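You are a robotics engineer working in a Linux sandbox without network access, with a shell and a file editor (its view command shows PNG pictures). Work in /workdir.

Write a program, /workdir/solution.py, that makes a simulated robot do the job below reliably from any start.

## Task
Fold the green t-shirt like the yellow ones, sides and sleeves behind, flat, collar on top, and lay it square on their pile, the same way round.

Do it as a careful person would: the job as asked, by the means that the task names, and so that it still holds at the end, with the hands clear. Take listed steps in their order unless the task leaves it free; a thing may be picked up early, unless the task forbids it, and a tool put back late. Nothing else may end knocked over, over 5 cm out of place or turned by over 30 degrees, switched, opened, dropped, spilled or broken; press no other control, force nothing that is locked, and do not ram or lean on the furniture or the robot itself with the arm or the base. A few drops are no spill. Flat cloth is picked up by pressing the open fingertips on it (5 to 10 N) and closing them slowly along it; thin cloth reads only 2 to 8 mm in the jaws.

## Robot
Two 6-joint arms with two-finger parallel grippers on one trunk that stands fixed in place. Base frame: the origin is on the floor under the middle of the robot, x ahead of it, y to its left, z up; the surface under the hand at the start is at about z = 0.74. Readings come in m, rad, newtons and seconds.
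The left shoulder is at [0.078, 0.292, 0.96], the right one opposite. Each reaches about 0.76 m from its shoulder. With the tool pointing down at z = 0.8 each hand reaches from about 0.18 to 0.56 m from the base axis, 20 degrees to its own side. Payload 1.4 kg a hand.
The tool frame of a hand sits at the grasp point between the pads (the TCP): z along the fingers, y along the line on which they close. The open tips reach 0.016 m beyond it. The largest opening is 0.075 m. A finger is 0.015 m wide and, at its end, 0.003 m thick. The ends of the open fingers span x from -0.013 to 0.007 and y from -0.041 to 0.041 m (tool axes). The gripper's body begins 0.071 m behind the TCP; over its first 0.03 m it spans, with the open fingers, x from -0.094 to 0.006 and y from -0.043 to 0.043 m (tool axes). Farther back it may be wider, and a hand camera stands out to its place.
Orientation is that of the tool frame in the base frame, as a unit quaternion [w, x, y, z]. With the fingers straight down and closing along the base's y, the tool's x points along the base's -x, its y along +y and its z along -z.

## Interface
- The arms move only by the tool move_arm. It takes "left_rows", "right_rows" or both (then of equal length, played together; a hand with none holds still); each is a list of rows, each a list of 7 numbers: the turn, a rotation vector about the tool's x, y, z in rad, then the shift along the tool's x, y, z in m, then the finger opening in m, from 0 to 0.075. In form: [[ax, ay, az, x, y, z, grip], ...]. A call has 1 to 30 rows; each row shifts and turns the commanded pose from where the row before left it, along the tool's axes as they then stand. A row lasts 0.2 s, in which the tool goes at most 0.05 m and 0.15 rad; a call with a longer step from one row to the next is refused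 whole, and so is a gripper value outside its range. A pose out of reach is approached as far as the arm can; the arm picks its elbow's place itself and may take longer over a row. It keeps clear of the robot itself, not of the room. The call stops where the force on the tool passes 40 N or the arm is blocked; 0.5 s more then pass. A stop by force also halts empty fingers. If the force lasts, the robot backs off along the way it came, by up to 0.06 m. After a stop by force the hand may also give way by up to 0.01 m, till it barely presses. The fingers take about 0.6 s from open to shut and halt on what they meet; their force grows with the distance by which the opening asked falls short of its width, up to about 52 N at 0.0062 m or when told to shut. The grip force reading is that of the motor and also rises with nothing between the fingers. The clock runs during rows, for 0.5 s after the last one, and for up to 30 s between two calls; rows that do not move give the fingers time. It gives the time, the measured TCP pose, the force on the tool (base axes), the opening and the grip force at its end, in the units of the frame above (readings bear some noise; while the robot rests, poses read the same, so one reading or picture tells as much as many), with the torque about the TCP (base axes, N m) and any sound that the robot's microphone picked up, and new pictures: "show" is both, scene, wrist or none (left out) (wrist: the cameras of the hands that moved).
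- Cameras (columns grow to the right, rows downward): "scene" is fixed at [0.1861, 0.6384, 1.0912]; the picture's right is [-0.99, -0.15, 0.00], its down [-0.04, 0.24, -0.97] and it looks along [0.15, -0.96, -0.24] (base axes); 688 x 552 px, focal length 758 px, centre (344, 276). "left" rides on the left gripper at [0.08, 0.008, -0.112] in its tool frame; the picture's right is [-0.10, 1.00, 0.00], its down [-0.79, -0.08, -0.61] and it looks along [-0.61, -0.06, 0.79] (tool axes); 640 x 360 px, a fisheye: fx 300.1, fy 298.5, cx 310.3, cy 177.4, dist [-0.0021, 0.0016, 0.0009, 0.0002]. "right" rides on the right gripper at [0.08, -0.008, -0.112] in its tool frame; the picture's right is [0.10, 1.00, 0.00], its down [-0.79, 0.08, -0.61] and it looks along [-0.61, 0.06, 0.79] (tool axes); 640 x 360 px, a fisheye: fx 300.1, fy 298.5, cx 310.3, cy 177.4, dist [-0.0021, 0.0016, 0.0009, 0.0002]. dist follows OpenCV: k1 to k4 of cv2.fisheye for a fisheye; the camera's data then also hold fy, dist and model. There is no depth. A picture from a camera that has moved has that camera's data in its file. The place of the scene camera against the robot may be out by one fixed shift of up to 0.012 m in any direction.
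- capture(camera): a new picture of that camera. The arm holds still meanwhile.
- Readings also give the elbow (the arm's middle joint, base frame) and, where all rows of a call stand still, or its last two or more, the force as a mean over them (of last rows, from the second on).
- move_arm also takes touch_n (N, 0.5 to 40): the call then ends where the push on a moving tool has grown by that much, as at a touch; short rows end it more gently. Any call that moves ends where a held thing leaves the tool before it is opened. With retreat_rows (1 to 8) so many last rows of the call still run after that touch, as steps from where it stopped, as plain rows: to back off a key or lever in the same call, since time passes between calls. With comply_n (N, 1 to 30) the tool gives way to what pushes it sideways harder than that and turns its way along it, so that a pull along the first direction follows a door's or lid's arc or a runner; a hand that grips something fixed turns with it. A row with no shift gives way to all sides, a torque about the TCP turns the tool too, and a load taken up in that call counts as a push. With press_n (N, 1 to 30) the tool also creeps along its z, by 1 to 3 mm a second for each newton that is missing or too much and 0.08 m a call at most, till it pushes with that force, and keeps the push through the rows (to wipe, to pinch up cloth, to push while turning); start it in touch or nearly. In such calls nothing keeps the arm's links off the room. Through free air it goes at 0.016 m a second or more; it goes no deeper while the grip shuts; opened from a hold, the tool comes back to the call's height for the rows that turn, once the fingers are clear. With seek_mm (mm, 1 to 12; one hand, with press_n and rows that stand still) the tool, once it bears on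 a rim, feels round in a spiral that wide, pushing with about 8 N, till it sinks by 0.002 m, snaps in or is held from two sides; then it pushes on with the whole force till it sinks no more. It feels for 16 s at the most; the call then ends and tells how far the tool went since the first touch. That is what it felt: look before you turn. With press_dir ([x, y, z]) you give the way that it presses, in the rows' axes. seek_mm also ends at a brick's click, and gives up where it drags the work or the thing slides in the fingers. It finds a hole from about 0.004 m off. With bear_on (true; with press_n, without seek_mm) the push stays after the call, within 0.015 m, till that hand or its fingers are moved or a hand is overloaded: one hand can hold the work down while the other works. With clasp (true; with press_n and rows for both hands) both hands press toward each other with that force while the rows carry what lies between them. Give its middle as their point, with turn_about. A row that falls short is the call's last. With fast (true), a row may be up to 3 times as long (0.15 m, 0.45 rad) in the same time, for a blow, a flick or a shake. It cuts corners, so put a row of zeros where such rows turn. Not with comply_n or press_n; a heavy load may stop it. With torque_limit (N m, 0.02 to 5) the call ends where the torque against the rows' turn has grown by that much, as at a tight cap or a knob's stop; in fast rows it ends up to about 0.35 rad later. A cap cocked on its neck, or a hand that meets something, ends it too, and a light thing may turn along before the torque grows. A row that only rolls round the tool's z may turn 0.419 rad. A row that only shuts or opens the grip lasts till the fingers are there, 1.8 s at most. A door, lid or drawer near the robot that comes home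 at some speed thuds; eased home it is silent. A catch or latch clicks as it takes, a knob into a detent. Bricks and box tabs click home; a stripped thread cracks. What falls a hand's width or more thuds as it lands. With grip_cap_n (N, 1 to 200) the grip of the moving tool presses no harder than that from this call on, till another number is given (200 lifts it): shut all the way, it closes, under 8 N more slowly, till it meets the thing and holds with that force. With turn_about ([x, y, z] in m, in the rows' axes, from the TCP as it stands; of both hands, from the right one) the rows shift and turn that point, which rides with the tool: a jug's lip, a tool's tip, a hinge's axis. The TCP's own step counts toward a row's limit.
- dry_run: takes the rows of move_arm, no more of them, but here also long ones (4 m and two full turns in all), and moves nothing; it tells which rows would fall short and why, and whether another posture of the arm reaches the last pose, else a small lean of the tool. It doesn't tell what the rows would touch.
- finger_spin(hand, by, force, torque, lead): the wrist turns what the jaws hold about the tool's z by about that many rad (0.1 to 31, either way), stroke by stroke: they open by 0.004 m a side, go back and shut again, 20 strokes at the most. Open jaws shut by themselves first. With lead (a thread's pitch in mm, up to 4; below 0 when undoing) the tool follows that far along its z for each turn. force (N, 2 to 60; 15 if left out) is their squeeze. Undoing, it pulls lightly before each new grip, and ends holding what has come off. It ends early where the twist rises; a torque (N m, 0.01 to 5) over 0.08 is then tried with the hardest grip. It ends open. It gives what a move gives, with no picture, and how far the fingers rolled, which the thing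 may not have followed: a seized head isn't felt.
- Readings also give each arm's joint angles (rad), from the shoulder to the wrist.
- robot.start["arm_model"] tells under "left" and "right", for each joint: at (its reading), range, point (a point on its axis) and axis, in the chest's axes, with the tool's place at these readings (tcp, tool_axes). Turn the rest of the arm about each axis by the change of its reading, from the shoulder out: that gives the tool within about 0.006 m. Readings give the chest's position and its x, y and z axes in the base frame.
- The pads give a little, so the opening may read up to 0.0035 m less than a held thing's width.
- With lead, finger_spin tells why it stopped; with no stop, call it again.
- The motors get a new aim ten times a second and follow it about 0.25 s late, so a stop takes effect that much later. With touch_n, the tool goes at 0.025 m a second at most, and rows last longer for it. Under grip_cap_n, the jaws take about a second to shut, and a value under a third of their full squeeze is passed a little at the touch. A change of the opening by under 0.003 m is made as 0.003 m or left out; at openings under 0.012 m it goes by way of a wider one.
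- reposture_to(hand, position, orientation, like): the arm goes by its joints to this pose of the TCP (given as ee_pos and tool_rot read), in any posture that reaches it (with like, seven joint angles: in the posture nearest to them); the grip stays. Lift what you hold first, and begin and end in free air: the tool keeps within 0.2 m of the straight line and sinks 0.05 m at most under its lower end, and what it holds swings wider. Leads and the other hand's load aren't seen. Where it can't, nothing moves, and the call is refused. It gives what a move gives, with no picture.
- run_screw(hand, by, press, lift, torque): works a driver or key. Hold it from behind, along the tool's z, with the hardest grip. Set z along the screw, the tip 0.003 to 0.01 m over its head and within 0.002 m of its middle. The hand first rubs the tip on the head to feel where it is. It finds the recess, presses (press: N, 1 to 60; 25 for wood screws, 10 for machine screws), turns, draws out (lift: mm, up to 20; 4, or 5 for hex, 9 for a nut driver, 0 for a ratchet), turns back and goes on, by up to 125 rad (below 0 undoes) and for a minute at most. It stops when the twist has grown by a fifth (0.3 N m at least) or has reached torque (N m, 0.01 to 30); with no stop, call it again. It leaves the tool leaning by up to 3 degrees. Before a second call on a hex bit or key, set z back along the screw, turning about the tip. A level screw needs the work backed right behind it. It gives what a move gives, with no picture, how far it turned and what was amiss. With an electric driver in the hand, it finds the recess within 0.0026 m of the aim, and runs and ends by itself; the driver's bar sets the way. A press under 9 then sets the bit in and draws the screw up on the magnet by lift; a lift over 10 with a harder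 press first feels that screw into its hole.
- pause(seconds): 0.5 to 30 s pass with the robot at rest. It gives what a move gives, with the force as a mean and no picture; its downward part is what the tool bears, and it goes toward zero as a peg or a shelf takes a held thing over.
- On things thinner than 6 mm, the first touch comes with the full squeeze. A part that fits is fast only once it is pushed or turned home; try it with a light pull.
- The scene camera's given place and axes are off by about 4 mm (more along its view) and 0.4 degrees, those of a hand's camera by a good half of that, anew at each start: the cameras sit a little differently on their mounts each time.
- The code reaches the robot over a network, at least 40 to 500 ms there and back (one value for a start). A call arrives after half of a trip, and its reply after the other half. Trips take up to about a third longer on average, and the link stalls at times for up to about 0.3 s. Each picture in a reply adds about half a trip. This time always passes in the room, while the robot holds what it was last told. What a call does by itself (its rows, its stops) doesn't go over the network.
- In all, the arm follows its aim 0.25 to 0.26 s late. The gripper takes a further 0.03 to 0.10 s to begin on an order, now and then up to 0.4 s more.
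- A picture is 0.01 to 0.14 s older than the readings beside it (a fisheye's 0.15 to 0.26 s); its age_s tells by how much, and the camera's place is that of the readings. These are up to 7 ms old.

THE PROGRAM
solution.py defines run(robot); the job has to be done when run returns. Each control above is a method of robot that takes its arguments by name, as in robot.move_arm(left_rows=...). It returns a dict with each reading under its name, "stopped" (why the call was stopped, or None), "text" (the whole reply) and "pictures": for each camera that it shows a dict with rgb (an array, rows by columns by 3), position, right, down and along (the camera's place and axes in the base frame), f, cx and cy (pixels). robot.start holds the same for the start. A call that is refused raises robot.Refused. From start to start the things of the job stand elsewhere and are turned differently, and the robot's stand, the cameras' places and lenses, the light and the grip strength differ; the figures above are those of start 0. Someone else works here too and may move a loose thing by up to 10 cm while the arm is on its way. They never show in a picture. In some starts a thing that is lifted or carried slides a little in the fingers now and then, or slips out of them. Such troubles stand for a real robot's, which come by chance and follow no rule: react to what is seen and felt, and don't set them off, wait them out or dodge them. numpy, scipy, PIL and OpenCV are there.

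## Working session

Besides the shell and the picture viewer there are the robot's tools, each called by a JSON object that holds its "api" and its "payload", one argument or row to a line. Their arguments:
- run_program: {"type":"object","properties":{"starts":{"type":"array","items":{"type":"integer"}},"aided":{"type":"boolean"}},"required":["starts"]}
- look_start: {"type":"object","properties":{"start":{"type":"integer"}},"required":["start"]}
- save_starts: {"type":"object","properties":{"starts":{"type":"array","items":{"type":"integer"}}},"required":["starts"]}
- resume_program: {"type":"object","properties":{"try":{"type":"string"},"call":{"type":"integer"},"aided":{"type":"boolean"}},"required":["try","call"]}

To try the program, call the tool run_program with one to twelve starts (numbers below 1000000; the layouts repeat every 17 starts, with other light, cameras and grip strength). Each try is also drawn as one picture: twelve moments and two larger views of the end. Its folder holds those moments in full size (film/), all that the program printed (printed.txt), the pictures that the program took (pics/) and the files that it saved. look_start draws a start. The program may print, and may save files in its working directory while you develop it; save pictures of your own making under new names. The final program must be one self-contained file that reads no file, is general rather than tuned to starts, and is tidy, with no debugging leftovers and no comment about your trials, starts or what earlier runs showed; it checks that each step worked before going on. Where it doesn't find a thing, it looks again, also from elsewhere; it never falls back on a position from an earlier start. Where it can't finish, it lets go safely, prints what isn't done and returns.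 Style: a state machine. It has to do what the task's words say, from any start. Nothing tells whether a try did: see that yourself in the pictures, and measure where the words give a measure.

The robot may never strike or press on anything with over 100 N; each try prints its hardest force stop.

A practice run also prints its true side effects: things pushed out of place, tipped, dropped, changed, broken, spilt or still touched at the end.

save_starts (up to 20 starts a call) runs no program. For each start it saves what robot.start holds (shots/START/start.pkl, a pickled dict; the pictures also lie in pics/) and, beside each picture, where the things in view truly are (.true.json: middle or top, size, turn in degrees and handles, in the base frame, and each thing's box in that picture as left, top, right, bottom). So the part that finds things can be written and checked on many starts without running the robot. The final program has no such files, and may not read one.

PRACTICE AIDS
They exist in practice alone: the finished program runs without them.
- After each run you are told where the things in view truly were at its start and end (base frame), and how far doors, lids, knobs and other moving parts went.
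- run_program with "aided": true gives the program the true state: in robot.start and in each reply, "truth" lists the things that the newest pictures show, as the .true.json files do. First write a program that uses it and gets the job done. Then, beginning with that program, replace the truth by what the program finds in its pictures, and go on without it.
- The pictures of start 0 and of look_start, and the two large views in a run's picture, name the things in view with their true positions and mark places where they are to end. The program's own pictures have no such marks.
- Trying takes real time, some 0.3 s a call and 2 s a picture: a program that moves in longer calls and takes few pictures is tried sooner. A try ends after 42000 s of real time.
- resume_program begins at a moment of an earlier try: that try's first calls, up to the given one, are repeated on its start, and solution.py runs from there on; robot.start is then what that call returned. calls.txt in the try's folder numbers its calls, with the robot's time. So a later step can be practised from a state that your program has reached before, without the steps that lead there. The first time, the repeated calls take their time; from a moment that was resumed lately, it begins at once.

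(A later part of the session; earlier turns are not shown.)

```bash
cd /workdir && cat src/a_motion.py
```

```text
"""Fold the green t-shirt and lay it on the pile of yellow ones."""
import cv2
import numpy as np
from scipy.optimize import least_squares
from scipy.spatial.transform import Rotation

HANDS = ("left", "right")
SIDE = {"left": 1, "right": -1}
OTHER = {"left": "right", "right": "left"}
TABLE = 0.740
UP = np.array([0.0, 0.0, 1.0])


class Failed(Exception):
    """A step did not work."""


# ------------------------------------------------------------------ poses
# A pose is (x, y, z, heading, tilt, lean): the place of the fingertips and three angles in degrees.
# At zero angles the fingers point down and close along y. The heading turns them about the vertical,
# the tilt points them along the line on which they close, and the lean points them across that line.

DOWN = np.diag([-1.0, 1.0, -1.0])
TIP = np.array([-0.003, 0.0, 0.016])


def turn(vector):
    return Rotation.from_rotvec(vector).as_matrix()


def turn_vector(matrix):
    return Rotation.from_matrix(matrix).as_rotvec()


def to_frames(poses):
    """TCP places and tool axes of poses."""
    poses = np.atleast_2d(poses)
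    axes = Rotation.from_euler("ZXY", poses[:, 3:6] * [1, 1, -1], degrees=True).as_matrix() @ DOWN
    return poses[:, :3] - axes @ TIP, axes


def to_pose(place, axes):
    angles = Rotation.from_matrix(axes @ DOWN).as_euler("ZXY", degrees=True) * [1, 1, -1]
    return np.r_[place + axes @ TIP, angles]


def blend(knots, count):
    """count evenly spread samples of the polyline through knots."""
    knots = np.asarray(knots, float)
    at = np.linspace(0, len(knots) - 1, count)
    return np.maximum(0, 1 - abs(at[:, None] - np.arange(len(knots)))) @ knots


def wrapped(degrees):
    return (degrees + 180) % 360 - 180


def bearing(vector):
    return np.degrees(np.arctan2(vector[1], vector[0]))


def raised(pose, by):
    return np.asarray(pose, float) + [0, 0, by, 0, 0, 0]


# ------------------------------------------------------------------ arms

# Balls that cover the hand (x, y, z, radius in the tool frame): fingers, body, wrist, camera.
HAND_BALLS = np.array([
    [-.005, 0, 0, .016], [-.015, 0, -.035, .028], [-.070, 0, -.050, .028],
    [-.014, -.022, -.071, .024], [-.014, .022, -.071, .024], [-.074, -.022, -.071, .024], [-.074, .022, -.071, .024],
    [-.044, 0, -.095, .036], [-.044, 0, -.135, .032], [-.044, 0, -.175, .036],
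    [.020, 0, -.112, .008], [.050, 0, -.112, .008], [.083, 0, -.110, .020]])
RADII = np.r_[HAND_BALLS[:, 3], 0.036, 0.044, [0.038] * 6, 0.047, [0.04] * 4, 0.07]
# The hand's outermost corners, without and with its fingertips.
HAND_CORNERS = np.array([[x, side * y, z] for side in (-1, 1) for x, y, z in [
    (.006, .043, -.071), (-.094, .043, -.071), (-.094, .025, -.04), (.09, .005, -.1), (.095, .005, -.12)]])
ALL_CORNERS = np.vstack([HAND_CORNERS, [[x, y, .016] for x in (-.013, .007) for y in (-.016, .016)]])
BEAM = np.array([0.184, 0.876])     # front and top of the room kept round the beam that carries the arms
FARTHEST = 0.716                    # hands and cloth go no farther ahead, as a wall stands behind the table


class Arm:
    """Kinematics of one arm, the error of its readings, and what it was last told."""

    USED = [0, 1, 3, 4, 5, 6]

    def __init__(self, model, chest):
        self.zero = np.array(model["at"])[self.USED]
        self.limits = np.array(model["range"])[self.USED]
        self.points = np.array(model["point"])[self.USED] + chest
        axes = np.array(model["axis"])[self.USED]
        self.axes = axes / np.linalg.norm(axes, axis=1, keepdims=True)
        self.tcp = np.array(model["tcp"]) + chest
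        self.tool = Rotation.from_matrix(np.array(model["tool_axes"]).T).as_matrix()
        (place,), (tool,), (joints,) = self.forward(np.array([[0, 0, 0, 0, np.pi / 2, 0]]))
        self.side = -np.sign(self.axes[0, 2])
        self.foot = joints[0, :2]
        self.shoulder = np.array([joints[1, 0] - joints[0, 0], joints[1, 2]])
        forearm = joints[3] - joints[2]
        self.lengths = np.linalg.norm(joints[2] - joints[1]), np.linalg.norm(forearm), joints[4, 2] - joints[3, 2]
        self.kink = np.arctan2(forearm[0], forearm[2])
        self.wrist_to_tcp = tool.T @ (place - joints[3] - self.lengths[2] * UP)
        self.home_sway = 0
        self.home_sway = self.sway(np.array([[*self.foot + [0.3, 0], TABLE]]), DOWN[None])[1]
        self.error = np.zeros(3)      # by how much the three wrist joints are truly off their readings
        self.place = self.frame = self.grip = None

    def forward(self, q):
        """TCP places, tool axes and joint places at the joint angles q (one set in each row)."""
        frame, shift, joints = np.tile(np.eye(3), (len(q), 1, 1)), np.zeros((len(q), 3)), []
        for i in range(6):
            joints.append(frame @ self.points[i] + shift)
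            frame = frame @ turn(np.outer(q[:, i] - self.zero[i], self.axes[i]))
            shift = joints[-1] - frame @ self.points[i]
        return frame @ self.tcp + shift, frame @ self.tool, np.stack(joints, 1)

    def inverse(self, place, frame):
        """Joint angles, their margins to the limits (negative: out of reach), and the balls' middles."""
        upper, fore, last = self.lengths
        wrist = place - frame @ self.wrist_to_tcp
        flat = wrist[:, :2] - self.foot
        radius = np.linalg.norm(flat, axis=1)
        out = np.c_[flat / radius[:, None], 0 * radius]
        across = np.cross(UP, out)

        def ray(pitch):
            return np.sin(pitch)[:, None] * out + np.cos(pitch)[:, None] * UP

        fingers = frame[:, :, 2]
        pitch = np.arctan2((fingers * out).sum(1), fingers[:, 2]) % (2 * np.pi)
        span = np.c_[radius - last * np.sin(pitch), wrist[:, 2] - last * np.cos(pitch)] - self.shoulder
        stretch = ((span ** 2).sum(1) - upper ** 2 - fore ** 2) / (2 * upper * fore)
        bend = np.arccos(np.clip(stretch, -1, 1))
        lift = np.arctan2(*span.T) - np.arctan2(fore * np.sin(bend), upper + fore * np.cos(bend))
        motor = ray(pitch - np.pi / 2)
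        roll = np.einsum("ni,nij->nj", motor, frame)
        q = np.c_[-self.side * np.arctan2(flat[:, 1], flat[:, 0]), lift, bend - self.kink,
                  pitch - lift - bend + self.kink,
                  np.pi / 2 + self.side * np.arcsin(np.clip((fingers * across).sum(1), -1, 1)),
                  np.arctan2(-self.side * roll[:, 1], -roll[:, 0])]
        margins = np.c_[np.minimum(q - self.limits[:, 0], self.limits[:, 1] - q), 1.0 - stretch]
        shoulder = np.r_[self.foot, self.shoulder[1]] + self.shoulder[0] * out
        elbow = shoulder + upper * ray(lift)
        balls = np.concatenate([
            place[:, None] + HAND_BALLS[:, :3] @ frame.transpose(0, 2, 1),
            (wrist + 0.066 * motor)[:, None], (wrist - 0.05 * ray(pitch))[:, None],
            np.linspace(elbow + 0.06 * ray(lift + q[:, 2] - np.pi / 2), wrist - last * ray(pitch), 7, axis=1),
            np.linspace(shoulder, elbow, 5, axis=1)], axis=1)
        return q, margins, balls

    def sway(self, places, frames):
        """The turn and the shift of the TCP for a radian at each of the three wrist joints."""
        q = self.inverse(places, frames)[0]
        azimuth, pitch = -self.side * q[:, 0], q[:, 1:4].sum(1)
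        c, s = np.cos(azimuth), np.sin(azimuth)
        axes = np.stack([np.c_[-s, c, 0 * c], np.c_[-np.cos(pitch) * c, -np.cos(pitch) * s, np.sin(pitch)],
                         frames[:, :, 2]], 1)
        shifts = np.cross(axes, (frames @ self.wrist_to_tcp)[:, None])
        shifts[:, 0] -= self.lengths[2] * axes[:, 1]
        return axes, shifts - self.home_sway

    def as_read(self, poses):
        """What the readings show when the hand truly is at these poses."""
        places, frames = to_frames(poses)
        axes, shifts = self.sway(places, frames)
        return places - self.error @ shifts, turn(-self.error @ axes) @ frames

    def as_true(self, place, frame, error=None):
        """Where the hand truly is when the readings show this place and frame, or several of them."""
        error = self.error if error is None else error
        axes, shifts = self.sway(place.reshape(-1, 3), frame.reshape(-1, 3, 3))
        return place + (error @ shifts).reshape(place.shape), turn(error @ axes).reshape(frame.shape) @ frame


class Body:
    """Plans and plays the motions of both arms."""

    def __init__(self, robot):
        self.robot = robot
        self.reply = robot.start
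        chest = np.array(robot.start["chest position"])
        self.arms = {hand: Arm(robot.start["arm_model"][hand], chest) for hand in HANDS}
        self.pile = None
        for hand, arm in self.arms.items():
            arm.place, arm.frame = self.reading(hand)
            arm.grip = 0.075

    def reading(self, hand):
        w, x, y, z = self.reply[hand + "_tool_rot"]
        return np.array(self.reply[hand + "_ee_pos"], float), Rotation.from_quat([x, y, z, w]).as_matrix()

    def pose(self, hand):
        return to_pose(*self.arms[hand].as_true(*self.reading(hand)))

    def holds(self, hand):
        return self.reply[hand + "_gripper_width"] > 0.0007 and self.reply[hand + "_grasp_force"] > 3.5

    # Planning

    def shortfalls(self, frames):
        """By how much (m) motions lack reach, or room from the robot itself, the table, the wall and the pile."""
        read, true, lacks = {}, {}, []
        for hand, arm in self.arms.items():
            places, axes = frames.get(hand, (arm.place[None], arm.frame[None]))
            _, margins, read[hand] = arm.inverse(places, axes)
            true[hand] = arm.inverse(*arm.as_true(places, axes))[2]
            if hand not in frames:
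                continue
            corners = places[:, None] + ALL_CORNERS @ axes.transpose(0, 2, 1)
            bulk, beyond = corners[:, :len(HAND_CORNERS)], corners[..., ::2] - BEAM
            lacks += [0.15 * (0.13 - margins), 0.002 - beyond.max(-1), TABLE + 0.022 - bulk[..., 2],
                      corners[..., 0] - FARTHEST]
            if self.pile is not None:
                lacks.append(0.016 - self.pile.distance(bulk))
        for balls, room in ((read, 0.034), (true, 0.028)):
            apart = np.linalg.norm(balls["left"][:, :, None] - balls["right"][:, None], axis=-1)
            lacks.append((room + RADII[:, None] + RADII - apart).max(2))
        return np.maximum(0, np.concatenate([lack.ravel() for lack in lacks]))

    def plan(self, wishes, leeway):
        """Bend the angles of the wished paths as little as makes them possible.

        leeway gives, for knots along a path, the degrees of heading, tilt and lean that are cheap to give.
        Returns the paths and their cost, which is infinite where they are still not possible."""
        hands = list(wishes)
        count = len(wishes[hands[0]])
        leeway = np.array(leeway, float)

        def paths(x):
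            knots = x.reshape(len(hands), -1, 3) * leeway
            return {hand: wishes[hand] + np.c_[np.zeros((count, 3)), blend(knot, count)]
                    for hand, knot in zip(hands, knots)}

        def lacks(x):
            return self.shortfalls({hand: self.arms[hand].as_read(path) for hand, path in paths(x).items()})

        def residuals(x):
            changes = np.diff(x.reshape(len(hands), -1, 3) * leeway, axis=1) / 20
            return np.r_[x, changes.ravel(), lacks(x) / 0.002]

        fit = least_squares(residuals, np.zeros(len(hands) * leeway.size), max_nfev=25, ftol=1e-2)
        return paths(fit.x), 2 * fit.cost if lacks(fit.x).max() < 0.008 else np.inf

    def best_plan(self, choices, leeway):
        """The cheapest plan among several wishes; a cheap one is taken at once."""
        best, least = None, 45
        for wishes in choices:
            paths, cost = self.plan(wishes, leeway)
            if cost < least:
                best, least = paths, cost
            if least < 5:
                break
        if best is None:
            raise Failed("the arms cannot make the move")
        return best

    # Moving

    def call(self, rows, **options):
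        """Play rows. Returns whether they all ran."""
        self.reply = self.robot.move_arm(**{hand + "_rows": rows[hand] for hand in rows}, **options)
        whole = not self.reply["stopped"] and not any("out of reach" in key for key in self.reply)
        for hand, arm in self.arms.items():
            place, frame = self.reading(hand)
            if not whole and (hand in rows or hand in str(self.reply["stopped"])):
                arm.place, arm.frame = place, frame
            elif hand in rows and "press_n" in options:
                push = frame @ options["press_dir"]
                arm.place = arm.place + push * ((place - arm.place) @ push + 0.004)
        return whole

    def play(self, frames, grip=None, step=0.03, **options):
        """Move through frames, given as the readings would show them, in rows no longer than step."""
        most_turn = 0.28 if options.get("fast") else 0.13
        ways, effort = {}, 0
        for hand, (places, axes) in frames.items():
            arm = self.arms[hand]
            places, axes = np.vstack([arm.place, places]), np.concatenate([arm.frame[None], axes])
            turns = turn_vector(axes[:-1].transpose(0, 2, 1) @ axes[1:])
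            ways[hand] = places, axes, turns
            effort = np.maximum(effort, np.maximum(np.linalg.norm(np.diff(places, axis=0), axis=1) / step,
                                                   np.linalg.norm(turns, axis=1) / most_turn))
        total = np.r_[0, np.cumsum(effort + 1e-6)]
        at = np.interp(np.linspace(0, total[-1], int(total[-1]) + 2)[1:], total, np.arange(len(total)))
        for part in np.array_split(at, (len(at) + 29) // 30):
            rows = {hand: [] for hand in ways}
            for hand, (places, axes, turns) in ways.items():
                arm = self.arms[hand]
                arm.grip = arm.grip if grip is None else grip
                for t in part:
                    i = min(int(t), len(turns) - 1)
                    place, frame = places[i] + (t - i) * (places[i + 1] - places[i]), axes[i] @ turn((t - i) * turns[i])
                    rows[hand].append(np.r_[turn_vector(arm.frame.T @ frame), (place - arm.place) @ arm.frame,
                                            arm.grip].tolist())
                    arm.place, arm.frame = place, frame
            if not self.call(rows, **options):
                return False
        return True

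    def follow(self, paths, **options):
        return self.play({hand: self.arms[hand].as_read(path) for hand, path in paths.items()}, **options)

    def travel(self, goals, grip=None):
        """Go through free air to the goal poses, on ways that keep clear of everything."""
        hands, count = list(goals), 19
        ends, floors = [], []
        for hand in hands:
            arm = self.arms[hand]
            now, goal = (arm.place[None], arm.frame[None]), arm.as_read(goals[hand])
            ends.append([arm.inverse(*now)[0][0], arm.inverse(*goal)[0][0]])
            first, last = arm.place + arm.frame @ TIP, goals[hand][:3]
            ramp = np.linspace(0, 0.8, count) * np.linalg.norm((last - first)[:2])
            floors.append(np.minimum(np.minimum(first[2] + ramp, last[2] + ramp[::-1]) - 0.008, TABLE + 0.085))
        straight = np.array([blend(pair, 4) for pair in ends])

        def frames(x):
            knots = straight + np.pad(x.reshape(len(hands), 2, 6), [(0, 0), (1, 1), (0, 0)])
            return {hand: self.arms[hand].forward(blend(knot, count))[:2] for hand, knot in zip(hands, knots)}

        def lacks(x):
            way = frames(x)
            low = [floor - (places + axes @ TIP)[:, 2] for floor, (places, axes) in zip(floors, way.values())]
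            return np.r_[self.shortfalls(way), np.maximum(0, np.ravel(low))]

        x = np.zeros(12 * len(hands))
        if lacks(x).max() > 0.004:
            x = least_squares(lambda x: np.r_[x / 0.2, lacks(x) / 0.002], x, max_nfev=20, ftol=1e-2, x_scale=0.2).x
        if lacks(x).max() > 0.025 or not self.play(frames(x), grip, step=0.06, fast=True):
            return False
        for hand in hands:
            arm, (place, frame) = self.arms[hand], self.reading(hand)
            arm.place = (arm.place + place) / 2
            arm.frame = arm.frame @ turn(turn_vector(arm.frame.T @ frame) / 2)
        return True

    def still(self, hands, grips, **options):
        """Rows that only work the fingers."""
        for hand in hands:
            self.arms[hand].grip = grips[-1]
        return self.call({hand: [[0.0] * 6 + [float(grip)] for grip in grips] for hand in hands}, **options)
```

```bash
cd /workdir && cat src/b_camera.py
```

```text
# ------------------------------------------------------------------ pictures

# Half the outline of the spread shirt: (along the shirt from its hem, across from its middle).
HALF_SHIRT = np.array([[0, .1505], [.2305, .150], [.217, .188], [.298, .2365], [.306, .2305], [.3485, .1523],
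                       [.3854, .064], [.396, .05], [.3845, .027]])
SHIRT = np.vstack([HALF_SHIRT * [1, -1], [[.382, 0]], HALF_SHIRT[::-1]])
CLOTH = TABLE + 0.002
# The same for a folded shirt of the pile, from its middle.
HALF_FOLDED = np.array([[-.097, .02], [-.093, .055], [-.082, .08], [.06, .086], [.074, .075], [.08, .06], [.091, .047]])
FOLDED = np.vstack([HALF_FOLDED * [1, -1], [[.085, 0]], HALF_FOLDED[::-1]])


class Spot:
    """A place and heading (degrees) on the table, with axes u ahead and v to the left."""

    def __init__(self, x, y, heading):
        self.origin, self.heading = np.array([x, y], float), float(heading)
        self.axes = turn([0, 0, np.radians(heading)])[:2, :2]

    def world(self, points):
        return self.origin + np.asarray(points) @ self.axes.T

    def local(self, points):
        return (np.asarray(points)[..., :2] - self.origin) @ self.axes

    def moved(self, u, v, heading=0):
        return Spot(*self.world([u, v]), self.heading + heading)

    def shift(self, u, v, up):
        return np.r_[self.axes @ [u, v], up]

    def pose(self, u, v, height, heading=0, tilt=0, lean=0):
        return np.r_[self.world([u, v]), TABLE + height, self.heading + heading, tilt, lean]


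class Pile(Spot):
    """The pile of folded shirts, with u toward the collar."""

    length, width, height = 0.199, 0.18, 0.041

    def distance(self, points):
        beyond = np.concatenate([abs(self.local(points)) - [self.length / 2, self.width / 2],
                                 points[..., 2:] - TABLE - self.height], -1)
        return np.linalg.norm(np.maximum(beyond, 0), axis=-1) + np.minimum(beyond.max(-1), 0)


PILE_TOP = TABLE + Pile.height
PILE_RIM = PILE_TOP - 0.01


def outside(points, polygon):
    """Signed distances of points from an anticlockwise polygon."""
    sides = np.roll(polygon, -1, 0) - polygon
    offsets = points[:, None] - polygon
    offsets = offsets - np.clip((offsets * sides).sum(-1) / (sides ** 2).sum(-1), 0, 1)[..., None] * sides
    nearest = (offsets ** 2).sum(-1).argmin(1)
    offsets, sides = offsets[np.arange(len(points)), nearest], sides[nearest]
    return np.linalg.norm(offsets, axis=1) * np.sign(offsets[:, 0] * sides[:, 1] - offsets[:, 1] * sides[:, 0])


def balanced(rgb, clear):
    """The smoothed picture with the camera's colour cast taken out, as judged by the light grey table."""
    rgb = cv2.GaussianBlur(rgb.astype(np.float32), (0, 0), 0.9)
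    colours = rgb[clear]
    table = np.median(colours[colours[:, 2] >= np.percentile(colours[:, 2], 75)], axis=0) + 1
    return rgb * np.clip(table[1] / table * [1.05, 1, 0.91], 0.87, 1.13).astype(np.float32)


def cleaned(mask):
    return cv2.morphologyEx(mask.astype(np.uint8), cv2.MORPH_OPEN, np.ones((3, 3), np.uint8))


def grown(mask, pixels, border=0):
    return cv2.dilate(mask.astype(np.uint8), np.ones((2 * pixels + 1,) * 2, np.uint8), borderValue=border) > 0


def touching(mask, other):
    """The patches of mask that reach into other."""
    _, labels = cv2.connectedComponents(mask.astype(np.uint8))
    return mask & np.isin(labels, labels[mask & other])


def blobs(score, low, high):
    """The patches where score is over low and on average over high."""
    _, labels = cv2.connectedComponents(cleaned(score > low))
    sizes = np.bincount(labels.ravel())
    return ((sizes > 150) & (np.bincount(labels.ravel(), score.ravel()) > high * sizes))[labels] & (labels > 0)


def rim(mask, hue, clear):
    """The clear pixels on the rim of mask, each moved to where the hue has half faded."""
    contours, _ = cv2.findContours(mask.astype(np.uint8), cv2.RETR_EXTERNAL, cv2.CHAIN_APPROX_NONE)
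    pixels = np.vstack([np.zeros((0, 2), int)] + [contour[::3, 0] for contour in contours])
    pixels = pixels[clear[pixels[:, 1], pixels[:, 0]]]
    if not len(pixels):
        return pixels.astype(float)
    slope = np.stack(np.gradient(cv2.GaussianBlur(mask.astype(np.float32), (0, 0), 2))[::-1], -1)
    outward = -slope[pixels[:, 1], pixels[:, 0]]
    outward /= np.linalg.norm(outward, axis=1, keepdims=True) + 1e-9
    steps = np.arange(-4, 4.01, 0.25)
    line = (pixels[:, None] + outward[:, None] * steps[:, None]).astype(np.float32)
    profile = cv2.remap(hue, line[..., 0], line[..., 1], cv2.INTER_LINEAR)
    inside = (profile > (profile[:, :1] + profile[:, -1:]) / 2).sum(1)
    return pixels + outward * (steps[0] + 0.25 * inside - 0.125)[:, None]


class View:
    """A picture of a hand's camera."""

    FINGER = np.array([[.007, 0, .016], [.007, .003, .016], [-.06, 0, -.06], [.006, .031, -.058], [.006, .02, -.1]])

    def __init__(self, body, hand, picture):
        self.hand, self.arm, self.picture = hand, body.arms[hand], picture
        self.place, self.frame = body.reading(hand)
        axes = Rotation.from_matrix(np.array([picture["right"], picture["down"], picture["along"]]).T).as_matrix()
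        self.mount = (picture["position"] - self.place) @ self.frame, self.frame.T @ axes
        self.focus = np.array([picture["f"], picture.get("fy", picture["f"])])
        self.centre = np.array([picture["cx"], picture["cy"]])
        self.clear = ~grown(self.hidden(body.reply[hand + "_gripper_width"]), 5, border=1)
        red, green, blue = cv2.split(balanced(picture["rgb"], self.clear))
        self.masks = {"green": blobs(np.minimum(green - red, green - blue) / (green + 8), 0.11, 0.15),
                      "yellow": blobs((np.minimum(red, green) - blue) / (green + 8), 0.3, 0.41)}
        covered = grown(self.masks["green"], 5)
        rims = {"green": rim(self.masks["green"], 2 * green - red - blue, self.clear),
                "yellow": rim(self.masks["yellow"], green - blue, self.clear & ~covered),
                "under green": rim(touching(self.masks["yellow"], covered), green - blue, self.clear & ~covered)}
        self.rims = {name: self.rays(pixels) for name, pixels in rims.items()}
        self.bright = red > 0.45 * np.percentile(red, 95)
        self.masks["table"] = covered | self.bright & (red - blue < 0.27 * green)

    def hidden(self, opening):
        """The pixels that show the hand itself or lie outside the lens."""
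        rows, columns = self.picture["rgb"].shape[:2]
        mask = np.ones((rows, columns), np.uint8)
        cv2.circle(mask, self.centre.astype(int).tolist(), int(1.04 * self.focus[0]), 0, -1)
        mask[int(0.73 * rows):] = 1
        place, frame = self.arm.as_true(self.place, self.frame)
        for side in (1, -1):
            corners = self.pixels(place + ((self.FINGER + [0, opening / 2, 0]) * [1, side, 1]) @ frame.T)
            cv2.fillConvexPoly(mask, cv2.convexHull(corners.astype(np.int32)), 1)
        return mask

    def bend(self, angle):
        return np.polyval([*self.picture["dist"][::-1], 1], angle ** 2)

    def rays(self, pixels):
        flat = (pixels - self.centre) / self.focus
        radius = np.linalg.norm(flat, axis=1) + 1e-9
        angle = radius / self.bend(radius / self.bend(radius))
        return np.c_[flat * (np.sin(angle) / radius)[:, None], np.cos(angle)]

    def camera(self, error=None):
        place, frame = self.arm.as_true(self.place, self.frame, error)
        return place + frame @ self.mount[0], frame @ self.mount[1]

    def ground(self, rays, z, error=None):
        """Where rays meet the level z."""
        place, axes = self.camera(error)
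        rays = rays @ axes.T
        return place + rays * ((z - place[2]) / np.minimum(rays[:, 2], -0.02))[:, None]

    def pixels(self, points):
        place, axes = self.camera()
        seen = (points - place) @ axes
        radius = np.linalg.norm(seen[..., :2], axis=-1) + 1e-9
        angle = np.arctan2(radius, seen[..., 2])
        return self.centre + self.focus * seen[..., :2] * (angle * self.bend(angle) / radius)[..., None]

    def sample(self, mask, flat, z):
        """The mask at the places flat on the level z."""
        pixels = self.pixels(np.concatenate([flat, flat[..., :1] * 0 + z], -1)).astype(np.float32)
        return cv2.remap(mask.astype(np.uint8), pixels[..., 0], pixels[..., 1], cv2.INTER_NEAREST) > 0

    def rim_near(self, colour, z, spot, outline):
        """Every other ray to the rim of this colour near an outline that lies at spot on the level z."""
        rays = self.rims[colour][::2]
        return rays[abs(outside(spot.local(self.ground(rays, z)), outline)) < 0.06]

    def misfit(self, rays, z, spot, outline, error=None):
        """By about how many pixels rays miss an outline that lies at spot on the level z."""
        points, (place, _) = self.ground(rays, z, error), self.camera(error)
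        reach = np.linalg.norm(points - place, axis=1)
        return outside(spot.local(points), outline) * self.focus[0] * np.sqrt((place[2] - z) / reach ** 3)


def search(views, colour, z, outline, headings=range(-180, 180, 6)):
    """The rough place of an outline of this colour on the table, and the share of it that is seen filled."""
    cell = 0.008
    flat = np.dstack(np.mgrid[-0.1:1.0:cell, -0.9:0.7:cell])
    votes, counts = 0, 0
    for view in views:
        mask = view.masks[colour]
        weight = np.linalg.norm(np.dstack([flat, flat[..., 0] * 0 + z]) - view.camera()[0], axis=-1) ** -3
        yes, no = view.sample(mask, flat, z), view.sample(view.bright & ~mask, flat, z)
        votes, counts = votes + weight * yes - weight * no, counts + weight * (yes | no)
    evidence, found = (votes / (counts + 1)).astype(np.float32), []
    middle = (outline.min(0) + outline.max(0)) / 2
    half = int(np.linalg.norm(outline - middle, axis=1).max() / cell) + 1
    for heading in headings:
        corners = Spot(0, 0, heading).world(outline - middle)[:, ::-1] / cell + half
        stencil = cv2.fillPoly(np.zeros((2 * half + 1,) * 2, np.float32), [np.round(corners).astype(np.int32)], 1)
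        scores = cv2.filter2D(evidence, -1, stencil / stencil.sum())
        best = np.unravel_index(scores.argmax(), scores.shape)
        found.append((Spot(*flat[best], heading).moved(*-middle), scores[best]))
    return max(found, key=lambda item: item[1])


def settle(misfits, stiffness, scales=(12, 4, 1.5)):
    """Least squares, ever less tolerant of outliers; springs of this stiffness hold the unknowns at zero."""
    def residuals(x, scale):
        misses = misfits(x) / scale
        return np.r_[scale * np.sign(misses) * np.sqrt(np.log1p(misses ** 2)), stiffness * x]

    x = np.zeros(len(stiffness))
    for scale in scales:
        x = least_squares(residuals, x, args=[scale], max_nfev=12, ftol=1e-3).x
    return x


def find_shirt(views):
    """The spread shirt's place. Its outline also tells the errors of the wrists, which are set here."""
    rough, score = search(views, "green", CLOTH, SHIRT)
    rims = [(view, view.rim_near("green", CLOTH, rough, SHIRT)) for view in views]
    if score < 0.5 or {view.hand for view, rays in rims if len(rays) > 10} != set(HANDS):
        return None

    def unpack(x):
        return rough.moved(*x[:3] * [0.02, 0.02, 4]), dict(zip(HANDS, 0.05 * x[3:].reshape(2, 3)))

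    def misfits(x):
        spot, errors = unpack(x)
        return np.concatenate([view.misfit(rays, CLOTH, spot, SHIRT, errors[view.hand]) for view, rays in rims])

    x = settle(misfits, [0] * 3 + [4] * 6)
    if np.median(abs(misfits(x))) > 3.5:
        return None
    spot, errors = unpack(x)
    for view in views:
        view.arm.error = errors[view.hand]
    return spot


def find_table_edge(views):
    """How far ahead of the robot the table begins."""
    flat = np.dstack(np.mgrid[0.18:0.32:0.002, -0.15:0.2:0.005])
    table = sum(view.sample(view.clear & view.masks["table"], flat, TABLE).sum(1) for view in views)
    other = sum(view.sample(view.clear & ~view.masks["table"], flat, TABLE).sum(1) for view in views)
    return flat[np.cumsum(other - table).argmax(), 0, 0]


def find_pile(views):
    """The pile's place. Its outline and its print, which lies toward the fold, tell where the collar is."""
    rough, score = search(views, "yellow", PILE_RIM, FOLDED)
    rims = [(view, view.rim_near("yellow", PILE_RIM, rough, FOLDED)) for view in views]
    if score < 0.4 or sum(len(rays) for _, rays in rims) < 20:
        return None
    fits = []
    for quarter in range(4):
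        def place(x):
            return rough.moved(*x[:3] * [0.01, 0.01, 4] + [0, 0, 90 * quarter])

        def misfits(x):
            outline = FOLDED * (1 + 0.03 * x[3:])
            return np.concatenate([view.misfit(rays, PILE_RIM, place(x), outline) for view, rays in rims])

        x = settle(misfits, [0, 0, 0, 1, 1], (12, 4))
        patch = place(x).world(np.dstack(np.mgrid[-.085:-.02:.004, -.035:.035:.004]))
        printed = np.mean([view.sample(view.bright & ~view.masks["yellow"], patch, PILE_TOP) for view in views])
        fits.append((np.minimum(abs(misfits(x)), 6).mean() - 10 * printed, place(x)))
    spot = min(fits, key=lambda fit: fit[0])[1]
    return Pile(*spot.origin, wrapped(spot.heading))


def follow_pile(views, pile):
    """The covered pile, moved as little as takes in all the yellow that shows beside the green."""
    points = np.vstack([view.ground(view.rims["under green"], PILE_RIM) for view in views])
    points = points[pile.distance(points) < 0.15]

    def place(x):
        return pile.moved(*x * [0.01, 0.01, 2])

    spot = place(settle(lambda x: np.maximum(outside(place(x).local(points), FOLDED) - 0.006, 0) / 0.002, [2] * 3))
    return Pile(*spot.origin, spot.heading)


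def find_pack(views, expected, z):
    """The rectangle round the folded shirt: its middle, headed about as expected, and its size."""
    cell = 0.002
    flat = expected.world(np.dstack(np.mgrid[-0.3:0.3:cell, -0.3:0.3:cell]))
    green = np.array([view.sample(view.masks["green"], flat, z) for view in views])
    other = np.array([view.sample(view.clear & ~view.masks["green"], flat, z) for view in views])
    contours = cv2.findContours(cleaned(green.any(0) & ~other.any(0)), cv2.RETR_EXTERNAL, cv2.CHAIN_APPROX_SIMPLE)[0]
    contours = [contour for contour in contours if cv2.contourArea(contour) * cell ** 2 > 0.01]
    if not contours:
        return None, None
    columns, rows = cv2.convexHull(max(contours, key=cv2.contourArea))[:, 0].T
    hull = flat[rows, columns]
    sides = (hull - np.roll(hull, 1, 0)) @ expected.axes @ [1, 1j]
    spot = expected.moved(0, 0, np.angle((sides ** 4 / abs(sides) ** 2.7).sum(), deg=True) / 4)
    local = spot.local(hull)
    return spot.moved(*(local.min(0) + local.max(0)) / 2), np.ptp(local, axis=0) + cell


def rim_points(views, z):
    return np.vstack([view.ground(view.rims["green"], z) for view in views])[:, :2]


def onto_rim(points, spot, window=0.012, reach=0.025, share=50):
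    """spot moved along its u onto the rim that runs across it within reach; None if none is seen."""
    local = spot.local(points)
    near = (abs(local) < [reach, window]).all(1)
    return spot.moved(np.percentile(local[near, 0], share), 0) if near.sum() >= 3 else None


def onto_fold(points, spot):
    """The same for the shirt's fold, whose rim is notched by the print."""
    return onto_rim(points, spot, 0.045, share=85)


def onto_shoulder(points, spot, side):
    """The same for a shoulder, at the place where the finger behind the rim stands just within the folded side."""
    finger = spot.moved(-0.033, 0, 75 * side)
    edge = onto_rim(points, finger, 0.008, 0.04, 75)
    if edge:
        spot = spot.moved(0, side * min(finger.local(edge.origin)[0] - 0.0135, 0.006))
    return onto_rim(points, spot, share=85)


def onto_corner(points, spot, window=0.035, reach=0.03):
    """spot moved onto the corner of the rim that points along its u; None if none is seen."""
    local = spot.local(points)
    local = local[(abs(local) < [reach, window]).all(1)]
    if len(local) < 6:
        return None
    tip = np.sort(local[:, 0])[-2]
    return spot.moved(tip, np.median(local[local[:, 0] > tip - 0.01, 1]))


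def fit_part(points, spot, outline, about, radius):
    """spot moved so that the part of the outline round the point about lies on the rim."""
    for scale in (radius / 8, 0.006, 0.003):
        pivot = spot.moved(*about)
        near = points[np.linalg.norm(points - pivot.origin, axis=1) < radius + 2 * scale]
        if len(near) < 12:
            return spot

        def place(x):
            return pivot.moved(*x * [0.01, 0.01, 5]).moved(*-np.array(about))

        spot = place(settle(lambda x: outside(place(x).local(near), outline) / scale, [0.005 / scale] * 3, [1]))
    return spot
```

```bash
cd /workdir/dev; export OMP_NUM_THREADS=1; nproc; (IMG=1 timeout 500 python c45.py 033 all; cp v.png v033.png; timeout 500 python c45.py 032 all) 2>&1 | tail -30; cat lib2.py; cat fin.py
```

```text
1
10819 L 7 left [85 93 94 90 90 88] right [86 92 92 91 91 90] sum [171 184 185 182 181 178]  184x202 172x189 175x188
10838 L 9 left [69 73 84 89 93 95] right [78 80 87 91 93 93] sum [147 153 171 180 186 187]  197x196 186x178 183x183
10857 L11 left [86 88 91 92 91 83] right [80 87 92 91 95 90] sum [167 175 183 183 186 172]  198x206 211x181 213x192
10875 L12 left [78 79 81 81 82 80] right [77 83 85 85 81 76] sum [155 163 165 166 163 156]  169x189 168x173 171x185 171x180
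10893 L13 left [79 87 89 89 88 86] right [83 88 89 89 89 85] sum [162 175 178 178 177 171]  186x195 189x193 188x190
10913 L16 left [79 83 87 87 89 87] right [77 82 84 84 90 88] sum [156 166 171 171 178 175]  200x201 207x169 208x190 210x190
10924 L10 left [77 85 92 93 88 83] right [81 76 88 89 90 89] sum [157 162 180 181 178 172]  187x192 197x176 196x187
10945 L14 left [68 76 80 82 82 79] right [77 81 78 75 72 73] sum [146 156 158 157 154 152]  171x194 173x186 177x190
10952 L 4 left [88 88 90 93 90 85] right [87 90 92 90 89 85] sum [175 178 182 184 178 170]  188x199 190x183 186x194
10980 L15 left [80 85 94 94 90 85] right [81 85 89 89 91 90] sum [161 170 183 183 181 176]  191x209 184x193 186x198
10985 L 3 left [83 84 88 90 87 84] right [81 89 88 86 84 82] sum [164 173 176 175 171 166]  180x192 178x187 174x187
11009 L10 left [87 89 96 96 93 89] right [81 88 91 90 91 90] sum [167 177 186 186 184 179]  204x195 203x178 202x196
10608 L 0 left [78 86 87 87 86 84] right [80 84 87 86 86 81] sum [159 170 174 174 172 165]  178x190 182x182 181x186
10626 L 1 left [82 85 89 91 87 80] right [80 84 88 87 90 91] sum [162 169 177 179 178 171]  183x199 188x184 183x192
10644 L 2 left [81 88 93 95 95 89] right [84 91 93 93 92 90] sum [165 179 187 188 187 179]  184x207 182x191 181x189
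10662 L 3 left [88 87 88 89 87 79] right [79 88 88 87 85 80] sum [167 174 176 176 172 159]  185x195 183x171 183x190
10680 L 4 left [79 82 82 83 84 78] right [81 85 87 84 82 79] sum [160 167 169 168 166 157]  177x208 177x186 172x192
10698 L 5 left [82 85 86 87 87 84] right [79 85 88 87 85 80] sum [160 170 174 174 172 164]  184x204 189x193 185x194
10716 L 6 left [82 87 88 89 87 83] right [78 88 90 88 88 83] sum [160 175 178 177 175 166]  182x206 186x188 189x195
10735 L 8 left [77 83 87 88 86 81] right [78 85 85 85 88 87] sum [155 168 173 173 174 168]  189x197 189x200 188x196
10754 L10 left [88 88 93 94 91 87] right [83 88 91 91 91 87] sum [171 177 184 185 182 174]  195x192 200x172 203x209
10775 L14 left [82 87 87 85 83 84] right [75 81 83 85 86 84] sum [157 168 170 170 169 168]  177x198 179x188 179x193
10793 L15 left [77 83 88 88 86 80] right [78 82 86 87 88 87] sum [155 164 174 175 174 167]  174x178 173x170 171x188
10809 L14 left [87 86 90 90 89 89] right [82 92 93 89 87 83] sum [169 179 183 179 176 171]  189x200 194x183 196x188
# views from the pics/ of a run of the final build
from lib import *
import json
from PIL import Image
def runs2(pre,starts='all'):
    return [r for p in pre.split(',') for r in sorted(glob.glob(f'/workdir/runs/{p}_*'),key=no) if starts=='all' or str(no(r)) in starts.split(',')]
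def load2(r):
    class R: start=pickle.load(open(f'/workdir/shots/{no(r)%17}/start.pkl','rb'))
    b=Body(R); M={h:View(b,h,R.start['pictures'][h]).mount for h in HANDS}; G=[]
    for f in sorted(glob.glob(r+'/pics/*.json')):
        n,h=os.path.basename(f)[:-5].split('_')[:2]
        if h not in HANDS: continue
        p=json.load(open(f)); p['file']=f[:-4]+'png'; p['n']=int(n)
        if G and h=='right' and list(G[-1])==['left'] and G[-1]['left']['n']==int(n): G[-1][h]=p
        else: G.append({h:p})
    def V(g,opening):
        out=[]
        for h,p in g.items():
            p=dict(p,rgb=np.array(Image.open(p['file']).convert('RGB')),position=np.array(p['position']))
            ax=Rotation.from_matrix(np.array([p['right'],p['down'],p['along']]).T).as_matrix(); fr=ax@M[h][1].T; q=Rotation.from_matrix(fr).as_quat()
            b.reply={h+'_ee_pos':p['position']-fr@M[h][0],h+'_tool_rot':[q[3],*q[:3]],h+'_gripper_width':opening}; out.append(View(b,h,p))
        return out
    high=lambda g:all(p['position'][2]>1.0 for p in g.values())
    over=[g for g in G[2:] if len(g)==2 and high(g)]; rounds=[g for g in G if len(g)==1 and high(g)]
    if not os.path.exists(r+'/cal2.pkl'):
        S=find_shirt(V(G[0],.075)+V(G[1],.075)+V(over[0],.02)); Q=find_pile(V(rounds[2],.075)+V(rounds[3],.075))
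        pickle.dump(({h:b.arms[h].error for h in HANDS},[*S.origin,S.heading],[*Q.origin,Q.heading]),open(r+'/cal2.pkl','wb'))
    E,S,Q=pickle.load(open(r+'/cal2.pkl','rb'))
    for h in HANDS: b.arms[h].error=E[h]
    return dict(G=G,V=V,over=over,rounds=[rounds[i:i+2] for i in range(0,len(rounds)-1,2)],shirt=Spot(*S),pile=Pile(*Q),b=b)
def topview(V,F,z,NU,NV,res=.0011):
    P=F.world(np.dstack(np.mgrid[NU//2:-NU//2:-1,NV//2:-NV//2:-1])*res); P=np.dstack([P,P[...,0]*0+z]); im=np.zeros((NU,NV,3),np.uint8); best=np.full((NU,NV),-9.)
    for v in V:
        uv=v.pixels(P).astype(np.float32); i=cv2.remap(v.picture['rgb'],uv[...,0],uv[...,1],cv2.INTER_CUBIC)
        sc=cv2.remap(v.clear.astype(np.uint8),uv[...,0],uv[...,1],cv2.INTER_NEAREST)-np.linalg.norm(P-v.camera()[0],axis=-1); m=sc>best; im[m]=i[m]; best[m]=sc[m]
    im=(255*(im/255)**.75).astype(np.uint8)
    for s in (-.09,.09): im[::4,int(NV//2-s/res)]=(0,0,255)
    return im
def strip_of(D):
    n=D['rounds'][1][0]['right']['n']; g=[g for g in D['over'] if g['right']['n']<n][-1]; V=D['V'](g,.02); out=np.clip(SHIRT,[-1,-.085],[1,.085])
    rough,_=search(V,'green',CLOTH,out,np.arange(-30,31,3)); return V,fit_part(rim_points(V,CLOTH),rough,out,[.2,0],.3)
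# usage: fin.py RUN starts|all [index of picture from the end] : final wrist pictures, cropped round the green shirt
import sys,glob,re,os,cv2,numpy as np
from PIL import Image,ImageDraw
no=lambda r:int(re.findall(r'start(\d+)',r)[0]); ims=[]; N=int(os.environ.get('N',330))
for r in sorted(glob.glob(f'/workdir/runs/{sys.argv[1]}_*'),key=no):
    if sys.argv[2]!='all' and str(no(r)) not in sys.argv[2].split(','): continue
    P=sorted(glob.glob(r+'/pics/*_right.png'))
    for i in map(int,sys.argv[3:] or [-2,-1]):
        im=Image.open(P[i]).convert('RGB'); a=np.array(im).astype(float); g=(np.minimum(a[...,1]-a[...,0],a[...,1]-a[...,2])/(a[...,1]+8)>.14).astype(np.uint8)
        n,lab,st,c=cv2.connectedComponentsWithStats(cv2.morphologyEx(g,cv2.MORPH_OPEN,np.ones((3,3)))); x,y,w,h=st[1+st[1:,4].argmax(),:4] if n>1 else (0,0,640,360); s=max(w,h)*.68
        im=im.crop((int(x+w/2-s),int(y+h/2-s),int(x+w/2+s),int(y+h/2+s))).resize((N,N),Image.LANCZOS).point(lambda v:int(255*(v/255)**.75))
        d=ImageDraw.Draw(im); d.rectangle((0,0,100,11),fill='black'); d.text((2,0),f'{no(r)} {P[i][-13:-10]}',fill='white'); ims.append(im)
C=int(os.environ.get('C',6)); M=Image.new('RGB',(N*C,N*(-(-len(ims)//C))))
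for i,im in enumerate(ims): M.paste(im,(N*(i%C),N*(i//C)))
M.save('/workdir/dev/'+os.environ.get('O','v')+'.png')
```

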